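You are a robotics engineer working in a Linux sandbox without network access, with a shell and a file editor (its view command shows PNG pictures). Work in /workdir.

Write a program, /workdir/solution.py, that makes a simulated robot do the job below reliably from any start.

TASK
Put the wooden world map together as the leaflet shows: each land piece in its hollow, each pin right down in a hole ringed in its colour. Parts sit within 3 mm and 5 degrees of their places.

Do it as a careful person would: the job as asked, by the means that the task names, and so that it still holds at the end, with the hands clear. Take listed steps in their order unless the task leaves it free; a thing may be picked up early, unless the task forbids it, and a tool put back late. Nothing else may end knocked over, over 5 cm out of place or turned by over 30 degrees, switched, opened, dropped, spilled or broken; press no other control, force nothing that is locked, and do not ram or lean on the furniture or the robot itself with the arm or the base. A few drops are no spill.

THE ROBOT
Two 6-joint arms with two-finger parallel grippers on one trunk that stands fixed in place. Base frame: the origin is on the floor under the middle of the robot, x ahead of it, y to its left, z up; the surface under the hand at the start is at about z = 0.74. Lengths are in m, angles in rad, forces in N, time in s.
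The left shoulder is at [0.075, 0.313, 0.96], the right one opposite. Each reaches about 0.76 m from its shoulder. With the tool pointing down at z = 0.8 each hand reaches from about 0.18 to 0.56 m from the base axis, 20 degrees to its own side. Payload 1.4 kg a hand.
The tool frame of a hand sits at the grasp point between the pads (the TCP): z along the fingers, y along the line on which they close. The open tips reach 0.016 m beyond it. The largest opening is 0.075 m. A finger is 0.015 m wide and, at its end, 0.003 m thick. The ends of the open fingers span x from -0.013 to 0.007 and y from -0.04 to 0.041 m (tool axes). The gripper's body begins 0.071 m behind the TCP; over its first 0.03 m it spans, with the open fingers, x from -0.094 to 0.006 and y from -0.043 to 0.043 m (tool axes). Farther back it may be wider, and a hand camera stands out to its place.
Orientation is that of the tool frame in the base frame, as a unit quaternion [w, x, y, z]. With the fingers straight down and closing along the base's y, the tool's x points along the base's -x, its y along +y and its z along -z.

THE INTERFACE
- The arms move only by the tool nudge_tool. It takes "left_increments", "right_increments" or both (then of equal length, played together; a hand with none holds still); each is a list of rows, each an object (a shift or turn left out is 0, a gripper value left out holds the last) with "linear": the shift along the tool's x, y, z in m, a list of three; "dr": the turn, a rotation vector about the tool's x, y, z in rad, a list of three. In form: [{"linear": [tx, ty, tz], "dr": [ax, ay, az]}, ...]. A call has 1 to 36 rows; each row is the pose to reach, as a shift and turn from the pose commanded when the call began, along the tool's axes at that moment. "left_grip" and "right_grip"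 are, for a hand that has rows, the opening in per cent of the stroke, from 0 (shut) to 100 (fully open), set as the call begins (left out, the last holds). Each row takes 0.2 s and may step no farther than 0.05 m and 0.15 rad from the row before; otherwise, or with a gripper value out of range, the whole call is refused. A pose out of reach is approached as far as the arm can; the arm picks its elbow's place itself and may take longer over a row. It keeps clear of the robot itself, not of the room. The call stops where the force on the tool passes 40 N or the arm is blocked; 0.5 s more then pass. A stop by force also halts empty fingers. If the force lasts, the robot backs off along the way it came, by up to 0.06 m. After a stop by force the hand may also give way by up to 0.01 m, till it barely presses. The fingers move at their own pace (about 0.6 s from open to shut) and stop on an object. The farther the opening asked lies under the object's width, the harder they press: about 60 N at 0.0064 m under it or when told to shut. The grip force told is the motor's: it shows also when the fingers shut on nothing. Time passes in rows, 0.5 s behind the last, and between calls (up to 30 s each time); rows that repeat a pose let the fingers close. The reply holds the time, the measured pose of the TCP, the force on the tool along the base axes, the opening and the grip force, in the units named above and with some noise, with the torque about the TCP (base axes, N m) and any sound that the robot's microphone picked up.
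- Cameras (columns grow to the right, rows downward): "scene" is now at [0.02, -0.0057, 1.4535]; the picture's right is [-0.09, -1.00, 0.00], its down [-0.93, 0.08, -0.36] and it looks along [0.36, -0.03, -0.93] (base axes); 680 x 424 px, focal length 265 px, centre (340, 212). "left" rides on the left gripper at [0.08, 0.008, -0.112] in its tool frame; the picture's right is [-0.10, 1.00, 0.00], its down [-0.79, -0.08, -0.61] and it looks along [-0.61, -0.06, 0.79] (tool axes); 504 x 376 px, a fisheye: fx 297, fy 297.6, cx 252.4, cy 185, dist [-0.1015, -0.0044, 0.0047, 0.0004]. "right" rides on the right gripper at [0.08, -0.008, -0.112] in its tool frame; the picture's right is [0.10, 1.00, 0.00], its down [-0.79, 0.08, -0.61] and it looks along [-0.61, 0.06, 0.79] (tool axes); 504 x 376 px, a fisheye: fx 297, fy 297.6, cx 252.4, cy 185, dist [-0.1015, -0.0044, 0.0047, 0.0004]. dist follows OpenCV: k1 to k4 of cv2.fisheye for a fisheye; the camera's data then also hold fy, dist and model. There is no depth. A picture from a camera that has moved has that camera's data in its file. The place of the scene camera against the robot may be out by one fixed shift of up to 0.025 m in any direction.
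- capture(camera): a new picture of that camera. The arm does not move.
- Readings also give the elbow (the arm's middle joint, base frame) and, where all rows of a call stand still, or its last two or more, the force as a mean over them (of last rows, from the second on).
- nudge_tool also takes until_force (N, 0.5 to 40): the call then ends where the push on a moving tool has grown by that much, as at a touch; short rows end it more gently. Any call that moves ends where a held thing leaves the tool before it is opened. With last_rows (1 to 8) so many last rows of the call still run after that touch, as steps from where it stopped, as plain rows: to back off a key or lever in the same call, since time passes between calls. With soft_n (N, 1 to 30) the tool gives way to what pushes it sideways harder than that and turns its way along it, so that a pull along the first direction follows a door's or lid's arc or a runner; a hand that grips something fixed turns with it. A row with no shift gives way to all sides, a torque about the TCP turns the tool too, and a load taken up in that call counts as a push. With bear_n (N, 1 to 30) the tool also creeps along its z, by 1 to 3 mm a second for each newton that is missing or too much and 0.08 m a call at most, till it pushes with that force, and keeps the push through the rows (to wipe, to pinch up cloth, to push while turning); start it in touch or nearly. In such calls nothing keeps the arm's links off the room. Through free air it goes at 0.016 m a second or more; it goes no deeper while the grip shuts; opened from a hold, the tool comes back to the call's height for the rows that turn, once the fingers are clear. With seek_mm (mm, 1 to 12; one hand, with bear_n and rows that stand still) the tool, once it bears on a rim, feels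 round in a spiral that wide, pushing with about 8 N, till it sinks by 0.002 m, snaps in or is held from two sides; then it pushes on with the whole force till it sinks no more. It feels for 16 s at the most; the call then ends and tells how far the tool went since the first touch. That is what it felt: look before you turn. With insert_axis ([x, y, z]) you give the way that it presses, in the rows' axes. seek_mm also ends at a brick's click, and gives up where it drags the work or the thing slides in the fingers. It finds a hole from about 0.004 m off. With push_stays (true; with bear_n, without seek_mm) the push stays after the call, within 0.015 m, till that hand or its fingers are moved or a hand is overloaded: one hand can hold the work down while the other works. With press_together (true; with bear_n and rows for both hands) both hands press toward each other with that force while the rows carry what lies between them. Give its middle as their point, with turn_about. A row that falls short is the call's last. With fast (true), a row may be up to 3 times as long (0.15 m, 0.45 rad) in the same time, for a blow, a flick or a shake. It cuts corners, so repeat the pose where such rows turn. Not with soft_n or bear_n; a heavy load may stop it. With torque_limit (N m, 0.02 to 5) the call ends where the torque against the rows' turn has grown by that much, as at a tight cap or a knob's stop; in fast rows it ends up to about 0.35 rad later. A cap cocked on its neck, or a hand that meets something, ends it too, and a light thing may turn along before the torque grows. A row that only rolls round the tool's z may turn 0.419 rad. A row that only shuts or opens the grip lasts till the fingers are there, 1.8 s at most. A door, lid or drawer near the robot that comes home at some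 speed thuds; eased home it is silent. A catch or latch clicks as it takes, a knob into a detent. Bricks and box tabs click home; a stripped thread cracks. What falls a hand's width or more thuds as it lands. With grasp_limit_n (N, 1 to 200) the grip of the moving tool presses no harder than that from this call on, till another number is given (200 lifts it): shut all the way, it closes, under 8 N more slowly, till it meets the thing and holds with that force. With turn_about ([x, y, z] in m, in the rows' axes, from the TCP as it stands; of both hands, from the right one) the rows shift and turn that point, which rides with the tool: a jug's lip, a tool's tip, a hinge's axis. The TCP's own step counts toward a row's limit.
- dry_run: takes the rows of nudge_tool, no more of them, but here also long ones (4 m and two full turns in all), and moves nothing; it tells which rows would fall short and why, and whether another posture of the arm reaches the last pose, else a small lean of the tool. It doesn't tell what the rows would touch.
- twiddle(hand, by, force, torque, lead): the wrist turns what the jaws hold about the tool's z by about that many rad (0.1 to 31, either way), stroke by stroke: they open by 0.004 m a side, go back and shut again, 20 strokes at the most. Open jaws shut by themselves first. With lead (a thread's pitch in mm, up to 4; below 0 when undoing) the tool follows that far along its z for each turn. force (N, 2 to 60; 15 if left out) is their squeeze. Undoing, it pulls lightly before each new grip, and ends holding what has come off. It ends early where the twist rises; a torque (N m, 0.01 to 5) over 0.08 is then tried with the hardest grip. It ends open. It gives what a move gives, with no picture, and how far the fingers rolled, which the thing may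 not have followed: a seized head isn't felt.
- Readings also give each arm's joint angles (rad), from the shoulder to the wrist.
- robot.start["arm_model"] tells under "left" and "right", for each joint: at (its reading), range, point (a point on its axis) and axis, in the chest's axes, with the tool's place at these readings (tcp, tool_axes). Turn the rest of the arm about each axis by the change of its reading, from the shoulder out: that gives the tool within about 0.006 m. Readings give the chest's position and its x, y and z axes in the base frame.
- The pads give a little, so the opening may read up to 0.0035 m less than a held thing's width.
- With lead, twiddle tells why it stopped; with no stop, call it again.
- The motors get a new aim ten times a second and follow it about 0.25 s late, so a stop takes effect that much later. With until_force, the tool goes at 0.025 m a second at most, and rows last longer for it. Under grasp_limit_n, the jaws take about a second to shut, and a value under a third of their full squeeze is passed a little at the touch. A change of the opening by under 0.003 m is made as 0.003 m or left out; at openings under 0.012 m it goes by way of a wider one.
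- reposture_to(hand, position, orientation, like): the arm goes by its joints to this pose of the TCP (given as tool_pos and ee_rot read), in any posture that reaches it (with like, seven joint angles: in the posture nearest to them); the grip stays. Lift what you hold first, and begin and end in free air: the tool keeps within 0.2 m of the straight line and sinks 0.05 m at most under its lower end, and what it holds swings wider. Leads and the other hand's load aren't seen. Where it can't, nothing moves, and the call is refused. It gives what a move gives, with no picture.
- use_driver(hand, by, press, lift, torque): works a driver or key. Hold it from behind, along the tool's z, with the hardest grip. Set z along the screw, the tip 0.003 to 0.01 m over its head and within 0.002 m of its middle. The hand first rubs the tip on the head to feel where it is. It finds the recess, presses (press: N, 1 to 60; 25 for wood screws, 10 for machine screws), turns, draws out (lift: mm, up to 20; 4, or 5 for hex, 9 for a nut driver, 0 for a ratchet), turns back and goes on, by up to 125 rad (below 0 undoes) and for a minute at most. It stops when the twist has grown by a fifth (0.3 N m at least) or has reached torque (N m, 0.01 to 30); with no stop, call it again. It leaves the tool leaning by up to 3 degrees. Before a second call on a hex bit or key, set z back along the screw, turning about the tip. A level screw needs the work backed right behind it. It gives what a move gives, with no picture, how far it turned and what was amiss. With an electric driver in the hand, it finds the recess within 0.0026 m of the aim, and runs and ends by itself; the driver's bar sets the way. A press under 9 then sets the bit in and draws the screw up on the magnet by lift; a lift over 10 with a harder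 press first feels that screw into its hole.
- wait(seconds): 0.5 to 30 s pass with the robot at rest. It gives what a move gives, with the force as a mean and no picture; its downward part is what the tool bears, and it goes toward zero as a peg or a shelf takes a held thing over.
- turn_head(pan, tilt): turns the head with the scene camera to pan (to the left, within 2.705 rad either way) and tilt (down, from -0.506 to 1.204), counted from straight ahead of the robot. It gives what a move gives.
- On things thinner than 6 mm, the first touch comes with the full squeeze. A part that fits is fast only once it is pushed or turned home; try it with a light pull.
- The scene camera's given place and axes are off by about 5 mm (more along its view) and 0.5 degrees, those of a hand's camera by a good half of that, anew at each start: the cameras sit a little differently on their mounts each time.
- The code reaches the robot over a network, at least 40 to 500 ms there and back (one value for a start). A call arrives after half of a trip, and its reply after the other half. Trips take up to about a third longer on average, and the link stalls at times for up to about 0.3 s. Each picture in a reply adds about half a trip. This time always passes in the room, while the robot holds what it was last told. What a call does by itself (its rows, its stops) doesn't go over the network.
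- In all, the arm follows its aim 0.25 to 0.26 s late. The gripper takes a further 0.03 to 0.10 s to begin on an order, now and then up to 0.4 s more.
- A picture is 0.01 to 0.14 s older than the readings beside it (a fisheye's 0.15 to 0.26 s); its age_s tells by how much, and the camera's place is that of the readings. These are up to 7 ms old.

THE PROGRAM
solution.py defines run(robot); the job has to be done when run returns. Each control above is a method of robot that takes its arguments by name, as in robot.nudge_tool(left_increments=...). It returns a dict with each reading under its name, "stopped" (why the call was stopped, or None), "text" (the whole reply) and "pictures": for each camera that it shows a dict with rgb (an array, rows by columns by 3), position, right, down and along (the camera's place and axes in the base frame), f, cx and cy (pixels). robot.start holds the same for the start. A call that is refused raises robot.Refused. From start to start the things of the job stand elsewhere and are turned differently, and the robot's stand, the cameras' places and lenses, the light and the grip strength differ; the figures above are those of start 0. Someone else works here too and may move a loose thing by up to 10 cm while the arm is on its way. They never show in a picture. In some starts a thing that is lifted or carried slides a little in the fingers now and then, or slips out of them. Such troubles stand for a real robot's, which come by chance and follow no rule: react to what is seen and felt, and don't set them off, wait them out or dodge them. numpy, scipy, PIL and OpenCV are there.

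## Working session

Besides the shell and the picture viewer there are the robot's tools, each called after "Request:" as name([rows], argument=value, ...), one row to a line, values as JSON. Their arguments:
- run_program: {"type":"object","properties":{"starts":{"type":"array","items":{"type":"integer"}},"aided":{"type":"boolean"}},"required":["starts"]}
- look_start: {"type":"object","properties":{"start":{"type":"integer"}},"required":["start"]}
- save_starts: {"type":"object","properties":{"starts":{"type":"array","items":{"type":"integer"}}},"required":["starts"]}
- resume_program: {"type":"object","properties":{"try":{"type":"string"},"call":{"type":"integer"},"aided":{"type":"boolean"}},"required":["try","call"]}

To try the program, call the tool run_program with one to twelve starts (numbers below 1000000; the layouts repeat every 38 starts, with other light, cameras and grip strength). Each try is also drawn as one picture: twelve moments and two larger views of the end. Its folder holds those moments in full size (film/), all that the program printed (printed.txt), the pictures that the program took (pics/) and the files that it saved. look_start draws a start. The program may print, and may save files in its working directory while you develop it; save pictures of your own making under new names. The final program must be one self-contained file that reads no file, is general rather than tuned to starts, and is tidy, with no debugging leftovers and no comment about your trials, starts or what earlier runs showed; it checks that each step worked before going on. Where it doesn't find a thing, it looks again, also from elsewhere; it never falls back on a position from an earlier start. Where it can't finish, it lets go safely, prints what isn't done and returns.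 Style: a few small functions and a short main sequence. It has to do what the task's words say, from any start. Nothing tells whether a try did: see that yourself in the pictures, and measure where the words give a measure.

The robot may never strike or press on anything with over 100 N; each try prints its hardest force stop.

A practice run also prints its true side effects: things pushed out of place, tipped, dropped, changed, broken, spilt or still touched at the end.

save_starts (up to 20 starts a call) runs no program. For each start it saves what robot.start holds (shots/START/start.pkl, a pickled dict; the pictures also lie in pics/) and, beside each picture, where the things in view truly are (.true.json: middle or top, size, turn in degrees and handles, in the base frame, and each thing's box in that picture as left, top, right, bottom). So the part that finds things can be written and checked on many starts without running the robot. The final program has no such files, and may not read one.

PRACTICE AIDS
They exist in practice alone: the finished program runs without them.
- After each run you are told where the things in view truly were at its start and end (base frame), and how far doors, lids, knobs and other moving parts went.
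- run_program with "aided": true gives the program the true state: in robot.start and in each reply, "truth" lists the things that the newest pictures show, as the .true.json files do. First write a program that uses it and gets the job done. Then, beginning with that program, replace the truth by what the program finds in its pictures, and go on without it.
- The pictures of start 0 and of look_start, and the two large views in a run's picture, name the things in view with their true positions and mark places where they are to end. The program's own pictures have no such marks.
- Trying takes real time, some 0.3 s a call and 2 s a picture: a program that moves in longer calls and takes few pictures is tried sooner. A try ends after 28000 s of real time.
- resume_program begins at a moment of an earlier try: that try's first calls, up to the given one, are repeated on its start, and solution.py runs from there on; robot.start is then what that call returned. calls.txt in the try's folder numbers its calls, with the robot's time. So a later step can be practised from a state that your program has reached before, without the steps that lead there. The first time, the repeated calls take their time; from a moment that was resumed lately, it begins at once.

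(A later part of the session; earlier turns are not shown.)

```bash
cd /workdir && ls && wc -l src/* tools/* && for s in 1 3 7; do echo "=== $s"; grep -n "SETBACK\|Traceback\|Error" runs/017_start$s/printed.txt; done; for s in 2 8 20; do echo "=== $s"; grep -n "SETBACK\|Traceback\|Error" runs/017_start$s/printed.txt; done
```

```text
pics
runs
shots
solution.py
src
src_v1
src_v2
start0
tools
v
     342 src/a_models.py
     167 src/b_vision.py
      82 src/c_find.py
     146 src/d_arm.py
     189 src/e_plan.py
     265 src/f_work.py
     233 src/g_job.py
      97 tools/ba_board.py
      56 tools/ba_finger.py
      45 tools/ba_joint.py
     112 tools/ba_piece.py
   46478 tools/board.pkl
      15 tools/build.py
      49 tools/cam.py
      12 tools/crop.py
       4 tools/ed.py
      61 tools/edge.py
      62 tools/exp1.py
       4 tools/exp2.py
      61 tools/exp3.py
      10 tools/exp4.py
      12 tools/exp5.py
      75 tools/explib.py
      13 tools/init_model.py
      20 tools/kin.py
      30 tools/kinfit.py
      43 tools/lib.py
      15 tools/mont.py
      17 tools/rectv.py
      36 tools/replay.py
      66 tools/shim.py
      14 tools/t_cal.py
      33 tools/t_det.py
      12 tools/t_mount.py
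      17 tools/t_over.py
      16 tools/t_pin0.py
      24 tools/t_pin1.py
      44 tools/t_plan.py
      13 tools/t_seat.py
      37 tools/t_stat.py
      15 tools/view.py
   49042 total
=== 1
155:   [179 p73 t329] SETBACK the Europe doesn't go into the hollow
370:   [355 p133 t636] SETBACK the yellow pin doesn't sit right in the hole in Africa
382:   [358 p134 t641] SETBACK no way to take the yellow pin to its place
395:   [361 p135 t645] SETBACK no way to take the yellow pin to its place
=== 3
49:   [88 p38 t227] SETBACK the South America is no longer where it was
211:   [322 p129 t738] SETBACK the hole in Australia is not to be seen
219:Traceback (most recent call last):
254:TypeError: 'NoneType' object is not subscriptable
=== 7
195:   [216 p85 t410] SETBACK the blue pin is not to be seen in the fingers
216:   [237 p89 t456] SETBACK the fingers missed the blue pin
238:   [250 p93 t474] SETBACK the fingers missed the blue pin
351:   [303 p111 t568] SETBACK the blue pin is not to be seen in the fingers
=== 2
201:   [227 p90 t419] SETBACK the blue pin is not to be seen in the fingers
218:   [247 p92 t478] SETBACK the fingers can't get down to the blue pin
247:   [269 p99 t512] SETBACK the blue pin is not to be seen in the fingers
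=== 8
306:   [303 p115 t548] SETBACK the yellow pin is not to be seen in the fingers
307:   [304 p115 t550] SETBACK there is no room to put the yellow pin down
308:   [305 p115 t552] SETBACK there is no room to put the yellow pin down
309:   [306 p115 t554] SETBACK there is no room to put the yellow pin down
=== 20
78:   [106 p43 t217] SETBACK the fingers can't get down to the North America
86:   [117 p45 t232] SETBACK the fingers can't get down to the North America
94:   [128 p47 t248] SETBACK the fingers can't get down to the North America
102:   [139 p49 t264] SETBACK the fingers can't get down to the North America
```

```bash
cd /workdir && cat src/a_models.py src/b_vision.py
```

```text
"""Puts the wooden world map together: each land piece into its hollow, then each pin into a ring of its colour.

Poses are 4 x 4 matrices in the base frame. Lengths are in metres, except in the drawings, which are in millimetres.
"""
import contextlib
import itertools

import cv2
import numpy as np
from scipy.optimize import least_squares
from scipy.spatial import KDTree
from scipy.spatial.transform import Rotation

TABLE = 0.74
BOARD_TOP, HOLLOW_DEPTH, HOLLOW_PLAY = 0.018, 0.004, 0.00075
RING_RADIUS, KNOB_RADIUS, KNOB_HEIGHT = 0.0075, 0.007, 0.018
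HEAD_RADIUS, HEAD_LENGTH, SHAFT_LENGTH = 0.006, 0.018, 0.012
RIGHT_DOWN, PIN_PUSH = 0.0018, 30.0

# The pieces in the leaflet's order, drawn on the board (x east, y north). A tint is log(red/green), log(blue/green).
PIECES = {
    'Greenland': dict(tint=(0.06, -0.13), outline=[
        -75.4, 87.5, -70.0, 74.8, -59.5, 66.6, -53.1, 73.2, -29.9, 83.1, -31.8, 96.5, -34.0, 99.5, -75.8, 99.5,
        -90.3, 94.6, -90.3, 92.6]),
    'South America': dict(tint=(0.14, -0.33), holes=[('green', -75.35, -37.66)], outline=[
        -99.9, -8.6, -103.1, -28.3, -91.9, -48.3, -96.3, -92.3, -86.9, -99.2, -82.7, -81.9, -73.7, -75.9, -63.0, -60.1,
        -53.5, -51.1, -47.7, -29.2, -65.6, -19.3, -77.5, -7.9, -91.7, -2.2]),
    'North America': dict(tint=(0.35, -0.48), knob=(-127.59, 61.88),
                          holes=[('red', -140.37, 36.22), ('blue', -108.47, 34.79)], outline=[
        -198.7, 67.5, -199.0, 60.1, -185.5, 64.3, -167.5, 63.9, -154.6, 50.6, -154.0, 35.7, -139.6, 15.5, -129.3, 5.5,
        -107.8, -5.4, -105.7, -2.8, -109.4, 2.1, -109.5, 10.4, -119.0, 9.9, -119.9, 18.8, -108.1, 21.8, -103.1, 20.4,
        -87.7, 43.7, -72.9, 55.0, -82.8, 67.6, -97.9, 70.1, -105.1, 58.8, -115.9, 65.3, -104.1, 78.4, -119.1, 84.9,
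        -158.0, 82.1, -191.4, 83.4, -205.7, 75.7]),
    'Australia': dict(tint=(0.33, -0.41), holes=[('blue', 151.09, -54.98)], outline=[
        127.9, -71.0, 146.5, -68.9, 157.9, -77.0, 170.6, -75.8, 175.4, -57.5, 161.7, -35.2, 156.9, -36.4, 145.3, -36.1,
        125.5, -52.5]),
    'Europe': dict(tint=(0.14, -0.30), holes=[('red', 36.7, 59.53)], outline=[
        -16.2, 38.3, -2.2, 39.5, 2.9, 41.7, 19.1, 33.1, 27.0, 38.5, 50.1, 42.8, 62.3, 54.9, 63.3, 79.4, 42.3, 78.0,
        25.9, 83.5, 9.1, 79.1, -1.6, 65.8, 2.9, 61.7, 2.7, 59.4, -11.4, 50.4, -11.7, 44.8, -18.8, 42.1]),
    'Africa': dict(tint=(0.28, -0.52), knob=(9.3, 4.19), holes=[('yellow', 23.68, -43.65)], outline=[
        -26.8, 14.9, -27.6, 0.5, -16.9, -14.9, 2.1, -16.6, 7.2, -29.2, 6.3, -47.0, 16.2, -72.0, 32.2, -60.5,
        40.9, -42.7, 40.2, -27.7, 53.7, -4.4, 43.9, -1.0, 31.4, 24.9, 15.8, 25.8, 4.7, 34.1, -14.3, 32.6]),
    'Asia': dict(tint=(0.39, -0.47), knob=(103.92, 59.52),
                 holes=[('yellow', 83.78, 20.13), ('green', 122.89, 25.86)], outline=[
        49.7, 1.5, 66.5, 13.7, 76.9, 9.2, 82.2, -5.5, 100.1, 9.5, 110.6, -12.9, 122.1, -3.4, 120.6, 6.4, 124.5, 8.9,
        137.4, 22.4, 137.9, 32.2, 144.2, 32.1, 146.1, 36.5, 158.9, 48.8, 161.0, 62.3, 173.7, 63.7, 178.6, 54.4,
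        186.8, 65.7, 203.8, 70.7, 205.9, 80.9, 127.3, 86.9, 115.6, 93.6, 81.0, 86.3, 69.1, 78.9, 66.5, 51.2,
        53.2, 38.1, 32.5, 33.4]),
}
HOLDER = dict(tint=(0.26, -0.40), thick=0.018, outline=[-72, -34, 72, -34, 72, 34, -72, 34],
              holes=[(None, x, y) for x in (-54, -18, 18, 54) for y in (-18, 18)])
BOARD_RIM = [-225, -120, 225, -120, 225, 120, -225, 120]
PIN_TINTS = {'yellow': (0.2, -1.2), 'green': (-0.45, -0.6), 'blue': (-0.33, 0.5), 'red': (1.2, -0.3)}

# The change of red, green and blue that is expected when going outward across an edge.
OFF_WOOD, ONTO_WOOD, LIGHTER, DARKER = (-1, 0, 0.85), (1, 0, -0.75), (0.3, 0.5, 0.7), (-0.3, -0.3, -0.3)
OFF_RING = {'red': (-0.3, 1, 0.6), 'blue': (1, 0.3, -1), 'green': (1, -0.5, 0.3), 'yellow': (-0.2, -0.8, 1)}
OFF_PIN = {'red': (-0.7, 1, 0.3), 'blue': (0.7, 0.4, -1), 'green': (0.7, -1, 0.5), 'yellow': (-0.4, -0.6, 1)}

# A finger's outline as its camera sees it, in the tool frame; y counts outward from the pad.
FINGER = np.array([[7.4, 17.4, -35.1], [7.3, 7.5, -11.0], [7.2, 2.2, 19.1], [4.9, 0.1, 16.7], [-6.6, -0.3, 13.6],
                   [-42.9, 1.8, -27.1]]) / 1000
TIP, PAD_HALF, STROKE = 0.016, 0.0065, 0.075
BASE_PLATE = np.array([[-0.1, -0.425], [0.165, -0.425], [0.165, 0.425], [-0.1, 0.425]])
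FLIP = np.diag([-1.0, 1.0, -1.0, 1.0])


class Setback(Exception):
    """A step didn't work; the part has to be looked for and taken up anew."""


# ---------------------------------------------------------------- geometry

def shift(x=0.0, y=0.0, z=0.0):
    x, y, z = np.broadcast_arrays(x, y, z)
    pose = np.tile(np.eye(4), x.shape + (1, 1))
    pose[..., :3, 3] = np.stack([x, y, z], -1)
    return pose


def turn(axis, angle):
    pose = np.tile(np.eye(4), np.shape(angle) + (1, 1))
    i, j = ('xyz'.index(axis) + 1) % 3, ('xyz'.index(axis) + 2) % 3
    pose[..., i, i] = pose[..., j, j] = np.cos(angle)
    pose[..., j, i], pose[..., i, j] = np.sin(angle), -np.sin(angle)
    return pose


def from_twist(twist):
    pose = shift(*twist[:3])
    pose[:3, :3] = Rotation.from_rotvec(twist[3:]).as_matrix()
    return pose


def to_twist(pose):
    return np.concatenate([pose[..., :3, 3], Rotation.from_matrix(pose[..., :3, :3]).as_rotvec()], -1)


def apply(pose, points):
    return points @ np.swapaxes(pose[..., :3, :3], -1, -2) + pose[..., None, :3, 3]


def heading(pose):
    return np.arctan2(pose[1, 0], pose[0, 0])


def levelled(pose, z=TABLE):
    return shift(*pose[:2, 3], z) @ turn('z', heading(pose))


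def at_height(points, z):
    return np.column_stack([points, np.broadcast_to(z, len(points))])


def norm(vectors):
    return np.linalg.norm(vectors, axis=-1)


inv = np.linalg.inv


def inside(polygon, points):
    a, b = polygon, np.roll(polygon, -1, 0)
    x, y = points[:, :1], points[:, 1:2]
    crossing = a[:, 0] + (y - a[:, 1]) * (b[:, 0] - a[:, 0]) / (b[:, 1] - a[:, 1] + 1e-12)
    return (((a[:, 1] > y) != (b[:, 1] > y)) & (crossing > x)).sum(1) % 2 == 1


def along(corners, step, margin, closed=True):
    """Points along a polygon's sides, kept off its corners, with the sides' directions."""
    points, directions = [], []
    for a, b in zip(corners, np.roll(corners, -1, 0) if closed else corners[1:]):
        length = norm(b - a)
        count = max(1, int((length - 2 * margin) / step) + 1)
        points.append((a + b) / 2 + np.outer(np.arange(count) - (count - 1) / 2, b - a) * step / length)
        directions.append(np.tile((b - a) / length, (count, 1)))
    return np.vstack(points), np.vstack(directions)


def outward(directions):
    return np.column_stack([directions[:, 1], -directions[:, 0]])


def widened(polygon, by):
    sides = np.roll(polygon, -1, 0) - polygon
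    after = outward(sides / norm(sides)[:, None])
    before = np.roll(after, 1, 0)
    return polygon + by * (after + before) / np.maximum(1 + (after * before).sum(1), 0.5)[:, None]


def filled(polygon, step=0.002):
    grid = np.mgrid[tuple(slice(a, b, step) for a, b in zip(polygon.min(0), polygon.max(0)))].reshape(2, -1).T
    return np.vstack([grid[inside(polygon, grid)], along(polygon, step, 0)[0]])


def rectangle(near, far, half_width):
    return np.array([[near, -half_width], [far, -half_width], [far, half_width], [near, half_width]])


def circle(count=32):
    """Points of the unit circle and the directions in which it runs there."""
    angles = np.arange(count) * 2 * np.pi / count
    return np.column_stack([np.cos(angles), np.sin(angles)]), np.column_stack([-np.sin(angles), np.cos(angles)])


def cylinder(radius, bottom, top):
    return np.vstack([at_height(filled(radius * circle(12)[0]), z) for z in np.linspace(bottom, top, 6)])


def edge(points, directions, change, keep=slice(None)):
    """Rows of an edge model: a point, the edge's direction (anticlockwise as seen) and the change of colour."""
    directions = directions if directions.shape[1] == 3 else at_height(directions, 0)
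    return np.column_stack([points, directions, np.tile(change, (len(points), 1))])[keep]


def carried(edges, pose):
    return np.column_stack([apply(pose, edges[:, :3]), edges[:, 3:6] @ pose[:3, :3].T, edges[:, 6:]])


def pointing_down(direction, lean):
    """The tool's attitude with its fingers down, leaning toward the given compass direction."""
    return turn('z', direction) @ turn('y', -np.asarray(lean)) @ FLIP


# ---------------------------------------------------------------- the things on the table

class Thing:
    """Something with a pose, which it keeps relative to whatever it is in: a place, a part or a hand."""

    def __init__(self, name, pose=None, within=None):
        self.name, self.offset, self.within = name, pose, within

    @property
    def pose(self):
        if self.within is None:
            return self.offset
        return None if self.within.pose is None else self.within.pose @ self.offset

    def put(self, pose, within=None):
        self.offset, self.within = pose if within is None else inv(within.pose) @ pose, within

    def is_in(self, other):
        return self is other or isinstance(self.within, Thing) and self.within.is_in(other) or self.within is other


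class Place(Thing):
    """Where a part may be put: a hollow, a hole or a spot on the bare table."""

    def __init__(self, name, pose, within=None, depth=0.0, colour=None):
        super().__init__(name, pose, within)
        self.depth, self.colour = depth, colour
        self.cloud = cylinder(RING_RADIUS + 0.001, 0, 0)


class Slab(Thing):
    """A flat wooden part: a land piece or the pin holder. Its frame is in the middle of its underside."""

    def __init__(self, name, outline, tint, holes=(), knob=None, thick=0.014, board=None):
        super().__init__(name)
        outline = np.reshape(outline, (-1, 2)) / 1000
        middle = (outline.min(0) + outline.max(0)) / 2
        self.thick, self.outline = thick, outline - middle
        self.tints = [tint] + [PIN_TINTS[colour] for colour in PIN_TINTS if any(hole[0] in (colour, None) for hole in holes)]
        self.holes = [Place('hole in ' + name, shift(*np.array([x, y]) / 1000 - middle, thick), self, SHAFT_LENGTH, colour)
                      for colour, x, y in holes]
        self.knob = None if knob is None else np.array(knob) / 1000 - middle
        self.hollow = Place('hollow', shift(*middle, BOARD_TOP - HOLLOW_DEPTH), board, HOLLOW_DEPTH)
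        self.cloud = np.vstack([at_height(filled(self.outline), z) for z in (0, thick / 2, thick)])
        if knob is not None:
            self.cloud = np.vstack([self.cloud, cylinder(KNOB_RADIUS, thick, thick + KNOB_HEIGHT) + [*self.knob, 0]])
        self.border = along(self.outline, 0.0015, 0.001)
        self.under_top, self.marks = shift(z=-thick), at_height(self.outline, 0)

    def edges(self, eye, foot=True):
        points, directions = self.border
        out = outward(directions)
        facing = ((eye[:2] - points) * out).sum(1)
        side = facing * self.thick / norm(eye - at_height(points, 0)) ** 2 > 0.01
        beside = points + (eye[:2] - points) * (np.sign(facing) * self.thick / eye[2])[:, None]
        clear = ~inside(self.outline, beside + 0.002 * out) & ~inside(self.outline, (points + beside) / 2 + 0.001 * out)
        rows = [edge(at_height(points, self.thick), directions, OFF_WOOD, (facing < 0) & clear),
                edge(at_height(points, 0), directions, OFF_WOOD, side & clear & foot),
                edge(at_height(points, self.thick), directions, DARKER, side)]
        ring, around = circle(24)
        rows += [edge(apply(hole.offset, at_height(RING_RADIUS * ring, 0)), around, OFF_RING[hole.colour])
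                 for hole in self.holes if hole.colour]
        rows = np.vstack(rows)
        for z in np.linspace(0, KNOB_HEIGHT, 3) + self.thick if self.knob is not None else ():
            sight = rows[:, :2] + (eye[:2] - rows[:, :2]) * ((z - rows[:, 2]) / (eye[2] - rows[:, 2]))[:, None]
            rows = rows[norm(sight - self.knob) > KNOB_RADIUS + 0.0025]
        return rows


class Pin(Thing):
    """A map pin. Its frame is under its head, with z toward the head's top. Its outline is that of a lying head."""

    thick, outline = HEAD_RADIUS, rectangle(-HEAD_LENGTH / 2, HEAD_LENGTH / 2, HEAD_RADIUS)
    under_top = turn('y', np.pi / 2) @ shift(z=-HEAD_LENGTH / 2)
    marks = np.array([[0, 0, -SHAFT_LENGTH]])

    def __init__(self, colour):
        super().__init__(colour + ' pin')
        self.colour, self.tints = colour, [PIN_TINTS[colour]]
        self.cloud = np.vstack([cylinder(HEAD_RADIUS, 0, HEAD_LENGTH), cylinder(0.002, -SHAFT_LENGTH, 0)])

    def edges(self, eye, foot=True):
        ring, around = circle(56)
        radius, rounding = 0.00565, 0.0005
        near = ring @ eye[:2] - radius
        rows = []
        for z, way in ((HEAD_LENGTH - rounding, 1), (rounding, -1))[:1 + foot]:
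            end_seen = way * (eye[2] - z) > 0
            shown = (near if not end_seen else -near) > 0.2 * norm(eye[:2])
            rows.append(edge(at_height(radius * ring, z), around * (way if end_seen else -way), OFF_PIN[self.colour], shown))
        across = np.array([-eye[1], eye[0]]) / norm(eye[:2])
        heights = np.linspace(0.002 if foot else 0.008, HEAD_LENGTH - 0.002, 14)
        for way in (1, -1):
            rows.append(edge(at_height(np.tile(way * radius * across, (14, 1)), heights),
                             np.tile([0, 0, way], (14, 1)), OFF_PIN[self.colour]))
        return np.vstack(rows)


class Board(Thing):
    """The board with its hollows and their pieces. Its frame is in the middle of its underside."""

    def __init__(self):
        super().__init__('board')
        self.pieces = [Slab(name, board=self, **drawing) for name, drawing in PIECES.items()]
        self.outline = np.reshape(BOARD_RIM, (-1, 2)) / 1000
        self.hollows = {piece: widened(piece.outline, HOLLOW_PLAY) + piece.hollow.offset[:2, 3] for piece in self.pieces}
        self.cloud = at_height(filled(self.outline), BOARD_TOP)

    def edges(self, eye, foot=True):
        points, directions = along(self.outline, 0.004, 0.003)
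        facing = ((eye[:2] - points) * outward(directions)).sum(1)
        rows = [edge(at_height(points, BOARD_TOP), directions, ONTO_WOOD, (facing < -0.01) | (facing > 0.04))]
        for piece, hollow in self.hollows.items():
            if piece.within is piece.hollow:
                seat = piece.hollow.offset @ piece.offset
                rows.append(carried(piece.edges(apply(inv(seat), eye[None])[0], foot=False), seat))
                continue
            points, directions = along(hollow, 0.002, 0.0012)
            out = outward(directions)
            far = ((eye[:2] - points) * out).sum(1) < 0
            beside = points + (eye[:2] - points) * (np.where(far, 1, -1) * HOLLOW_DEPTH / (eye[2] - BOARD_TOP))[:, None]
            clear = inside(hollow, beside - 0.001 * out) & inside(hollow, beside - 0.003 * out)
            rows.append(edge(at_height(points, BOARD_TOP - HOLLOW_DEPTH * far), directions, OFF_WOOD, clear))
        return np.vstack(rows)


class Leaflet(Thing):
    """The standing leaflet as an obstacle, with room to spare. Its frame is at its foot, with x toward its back."""

    def __init__(self):
        super().__init__('leaflet')
        ground = filled(rectangle(-0.008, 0.2, 0.218))
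        self.cloud = at_height(ground, np.minimum(2.1 * (ground[:, 0] + 0.01), 0.28))


def misfit(part, pose):
    """How far the part's marks lie from where they would be at the given pose, along the base's axes."""
    return apply(part.pose, part.marks) - apply(pose, part.marks)


def sits_in(part, place):
    return part.within is place and part.offset[2, 3] < RIGHT_DOWN


def settled(part):
    """The pose of a part in its place without the noise of measuring: level, and right down unless it stands proud."""
    x, y = (0, 0) if isinstance(part, Pin) else part.offset[:2, 3]
    z = 0 if sits_in(part, part.within) else part.offset[2, 3]
    return part.within.pose @ shift(x, y, z) @ turn('z', heading(part.offset))


def finger_edges(opening):
    rows = []
    for side in (1, -1):
        points, directions = along(FINGER * [1, side, 1] + [0, side * opening / 2, 0], 0.003, 0.0015, closed=False)
        rows.append(edge(points, side * directions, (0.4, 0.4, 0.4)))
    return np.vstack(rows)


# ---------------------------------------------------------------- seeing

class View:
    """A picture, the pose of its camera, and the pixels that are hidden by the hand or lie outside the lens."""

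    def __init__(self, picture, pose=None):
        self.rgb = cv2.GaussianBlur(np.asarray(picture['rgb'], np.float32), (0, 0), 0.7)
        self.focal = np.array([picture['f'], picture.get('fy', picture['f'])])
        self.centre = np.array([picture['cx'], picture['cy']])
        self.fisheye = picture.get('dist')
        if pose is None:
            pose = shift(*picture['position'])
            axes = np.transpose([picture[axis] for axis in ('right', 'down', 'along')])
            pose[:3, :3] = Rotation.from_matrix(axes).as_matrix()
        self.pose, self.grey = pose, None
        self.blind = np.pad(np.zeros(np.array(self.rgb.shape[:2]) - 8, np.uint8), 4, constant_values=1)

    def project(self, points):
        local = (points - self.pose[:3, 3]) @ self.pose[:3, :3]
        radius = norm(local[..., :2]) + 1e-9
        if self.fisheye is None:
            reach = radius / np.maximum(local[..., 2], 1e-3)
        else:
            angle = np.arctan2(radius, local[..., 2])
            reach = angle * np.polyval([*self.fisheye[::-1], 1], angle ** 2)
        return local[..., :2] * (reach / radius)[..., None] * self.focal + self.centre

    def sample(self, image, pixels):
        pixels = np.clip(pixels, -5, 2000).astype(np.float32)
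        return cv2.remap(image, pixels[..., 0], pixels[..., 1], cv2.INTER_LINEAR, borderMode=cv2.BORDER_REPLICATE)

    def cover_hand(self, tool, opening):
        rows, columns = np.indices(self.blind.shape)
        self.blind[(rows > self.centre[1] + 75) | (np.hypot(columns - self.centre[0], rows - self.centre[1]) > 262)] = 1
        outline = np.vstack([[0.0074, 0.028, -0.06], FINGER, [-0.07, 0.003, -0.055]])
        for side in (1, -1):
            points = along(outline * [1, side, 1] + [0, side * opening / 2, 0], 0.002, 0, closed=False)[0]
            corners = [np.int32(self.project(apply(tool, points)).round())]
            cv2.fillPoly(self.blind, corners, 1)
            cv2.polylines(self.blind, corners, True, 1, 7)

    def hidden_by(self, things):
        """The blind pixels together with those that the given things cover."""
        cover = np.zeros_like(self.blind)
        for thing in things:
            pixels = np.clip(self.project(apply(thing.pose, thing.cloud)), 0, np.array(cover.shape[::-1]) - 1)
            cover[tuple(np.int32(pixels.round()).T[::-1])] = 1
        size = 3 if self.fisheye is None else 9
        return self.blind | cv2.dilate(cover, cv2.getStructuringElement(cv2.MORPH_ELLIPSE, (size, size)))

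    def find_edges(self, pixels, normals, changes, span):
        """How far along each normal the expected change of colour lies, and how strong it is."""
        steps = np.arange(-span - 1, span + 1.1, 0.5)
        lines = pixels[:, None] + steps[:, None] * normals[:, None]
        profile = sum(self.sample(self.rgb, lines + k * outward(normals)[:, None]) for k in (-1, 0, 1)) / 3
        score = np.einsum('nsc,nc->ns', profile[:, 2:] - profile[:, :-2], changes) / (profile.mean((1, 2))[:, None] + 10)
        before, here, after = score[:, :-2], score[:, 1:-1], score[:, 2:]
        peaks = np.where((here >= before) & (here >= after), here, 0)
        best = np.arange(len(pixels)), np.argmax(peaks * np.exp(-0.5 * (steps[2:-2] / span) ** 2), 1)
        between = (before - after)[best] / ((before - 2 * here + after)[best] - 1e-9)
        return steps[2:-2][best[1]] + np.clip(between / 4, -0.25, 0.25), peaks[best]

    def fit(self, edges, pose, spread, spans=(6, 4, 3, 2, 2), hide=(), **options):
        """Moves a pose until a model's edges lie on the picture's; gives it and the share of the edges found.

        The spread tells how far the pose may be off, along and about its own axes. A seventh figure is the number of
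        pixels by which the whole outline may look too wide: the size of a small thing doesn't tell its distance.
        """
        blind, start, share = self.hidden_by(hide), pose, 0.0
        firmness = np.diag((2.0 / np.asarray(spread)) ** 2)
        for span in spans:
            rows = edges(apply(inv(pose), self.pose[None, :3, 3])[0], **options)
            rows = rows[self.sample(blind, self.project(apply(pose, rows[:, :3]))[None])[0] == 0] if len(rows) else rows
            if len(rows) < 10:
                return start, 0.0
            points = rows[:, :3]
            pixels = self.project(apply(pose, points))
            slopes = np.stack([self.project(apply(pose, points + 1e-5 * axis)) - pixels for axis in np.eye(3)], -1) / 1e-5
            normals = -outward(np.einsum('nij,nj->ni', slopes, rows[:, 3:6]))
            normals /= norm(normals)[:, None] + 1e-9
            pull = np.einsum('ni,nij->nj', normals, slopes)
            pull = np.column_stack([pull, np.cross(points, pull), np.ones(len(pull))])[:, :len(spread)]
            offsets, strength = self.find_edges(pixels, normals, rows[:, 6:], span)
            miss, moved = offsets / 2, np.append(to_twist(inv(start) @ pose), 0)[:len(spread)]
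            for _ in range(5):
                weights = np.clip(strength / 0.03 - 0.7, 0, 1) / (1 + (miss / (span / 6 + 0.2)) ** 2) * 16
                step = np.linalg.solve(pull.T @ (pull * weights[:, None]) + firmness,
                                       pull.T @ (weights * offsets) - firmness @ moved)
                miss = offsets - pull @ step
            pose = pose @ from_twist(step[:6])
            share = np.mean((strength > 0.025) & (abs(miss) < 1))
        return pose, share

    def flatten(self, middle, reach, z, cell, hide=()):
        """The picture redrawn on the level plane at height z: the cells' places, colours and whether they are seen."""
        xs, ys = (np.arange(c - r, c + r, cell) for c, r in zip(middle, np.broadcast_to(reach, 2)))
        places = np.stack([*np.meshgrid(xs, ys), np.full((len(ys), len(xs)), z)], -1)
        pixels = self.project(places)
        return places, self.sample(self.rgb, pixels), self.sample(self.hidden_by(hide), pixels) == 0

    def table_grey(self, hide=()):
        _, colours, seen = self.flatten((0.45, 0), (0.2, 0.6), TABLE, 0.01, hide)
        return np.median(colours[seen & (np.ptp(colours, axis=-1) < 0.3 * colours.mean(-1))], 0)

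    def tints(self, colours):
        logs = np.log(colours / self.grey + 0.02)
        return logs[..., ::2] - logs[..., 1:2]

    def likeness(self, colours, tints):
        """From 1 for colours that have one of the tints to -1 for those far from all of them."""
        misses = norm(self.tints(colours)[..., None, :] - tints) / norm(np.array(tints))
        return np.clip((0.47 - misses.min(-1)) / 0.2, -1, 1)

    def matches(self, part, middle, reach, level, count, hide=()):
        """The poses at which a part, lying at the given level, best matches the picture; each with its score."""
        size = norm(part.outline).max()
        cell = np.sqrt(size) * (0.012 if self.fisheye is None else 0.008)
        places, colours, seen = self.flatten(middle, np.add(reach, size), level + part.thick, cell, hide)
        likeness, found = seen * self.likeness(colours, part.tints), []
        layers = [(widened(part.outline, 0.008), -1), (part.outline, 1)]
        for score, pose in best_matches(places, likeness, layers, np.radians(np.arange(0, 360, 8)), count):
            near = (likeness > 0) & (norm(places - pose[:3, 3]) < size)
            tint = self.tints(colours[near][inside(part.outline, apply(inv(pose), places[near])[:, :2])])
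            if len(tint):
                miss = norm(np.median(tint, 0) - part.tints[0]) / max(norm(np.array(part.tints[0])), 0.5)
                found.append((score - 0.8 * miss, pose @ part.under_top))
        return sorted(found, key=lambda match: -match[0])

    def shows_colour(self, pin, pose):
        """Whether the pin's colour shows where its head would be at this pose."""
        pixels = self.project(apply(pose, cylinder(0.004, 0.003, HEAD_LENGTH - 0.002)))[None]
        seen = self.sample(self.blind, pixels) == 0
        return seen.any() and np.mean(self.likeness(self.sample(self.rgb, pixels)[seen], pin.tints) > 0) > 0.75

    def streak(self, pin_pose):
        """How plainly a thin streak shows where a pin with this pose would have its shaft."""
        across = np.cross(pin_pose[:3, 2], self.pose[:3, 3] - pin_pose[:3, 3])
        shaft = apply(pin_pose, np.outer(np.linspace(-0.004, -0.01, 7), [0, 0, 1]))
        pixels = self.project(shaft[:, None] + np.outer([-0.0037, -0.001, 0, 0.001, 0.0037], across / norm(across)))
        colours = np.log(self.sample(self.rgb, pixels) + 5)
        middle, flanks = colours[:, 1:4], colours[:, ::4]
        beyond = np.maximum(middle - flanks.max(1, keepdims=True), flanks.min(1, keepdims=True) - middle)
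        return np.maximum(beyond, 0).max(1).mean() if not self.sample(self.blind, pixels).any() else np.nan


def best_matches(places, likeness, layers, directions, count):
    """The level poses at which a drawing, given as polygons with their values, best matches a map of likeness."""
    cell = places[0, 1, 0] - places[0, 0, 0]
    half = int(norm(layers[0][0]).max() / cell) + 2
    padded = np.pad(np.float32(likeness), half)
    scores = []
    for direction in directions:
        drawing = np.zeros((2 * half + 1,) * 2, np.float32)
        for polygon, value in layers:
            corners = polygon @ turn('z', direction)[:2, :2].T / cell + half
            cv2.fillPoly(drawing, [np.int32(corners * 16)], value, shift=4)
        drawing /= 2 * np.where(drawing > 0, (drawing > 0).sum(), (drawing < 0).sum())
        scores.append(cv2.matchTemplate(padded, drawing, cv2.TM_CCORR))
    scores, found = np.array(scores), []
    for _ in range(count):
        k, i, j = np.unravel_index(scores.argmax(), scores.shape)
        found.append((scores[k, i, j], shift(*places[i, j]) @ turn('z', directions[k])))
        alike = np.cos(np.asarray(directions) - directions[k]) > 0.8
        scores[np.ix_(alike, *(abs(np.arange(n) - c) < 0.7 * half for n, c in zip(scores.shape[1:], (i, j))))] = -1
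    return found
```

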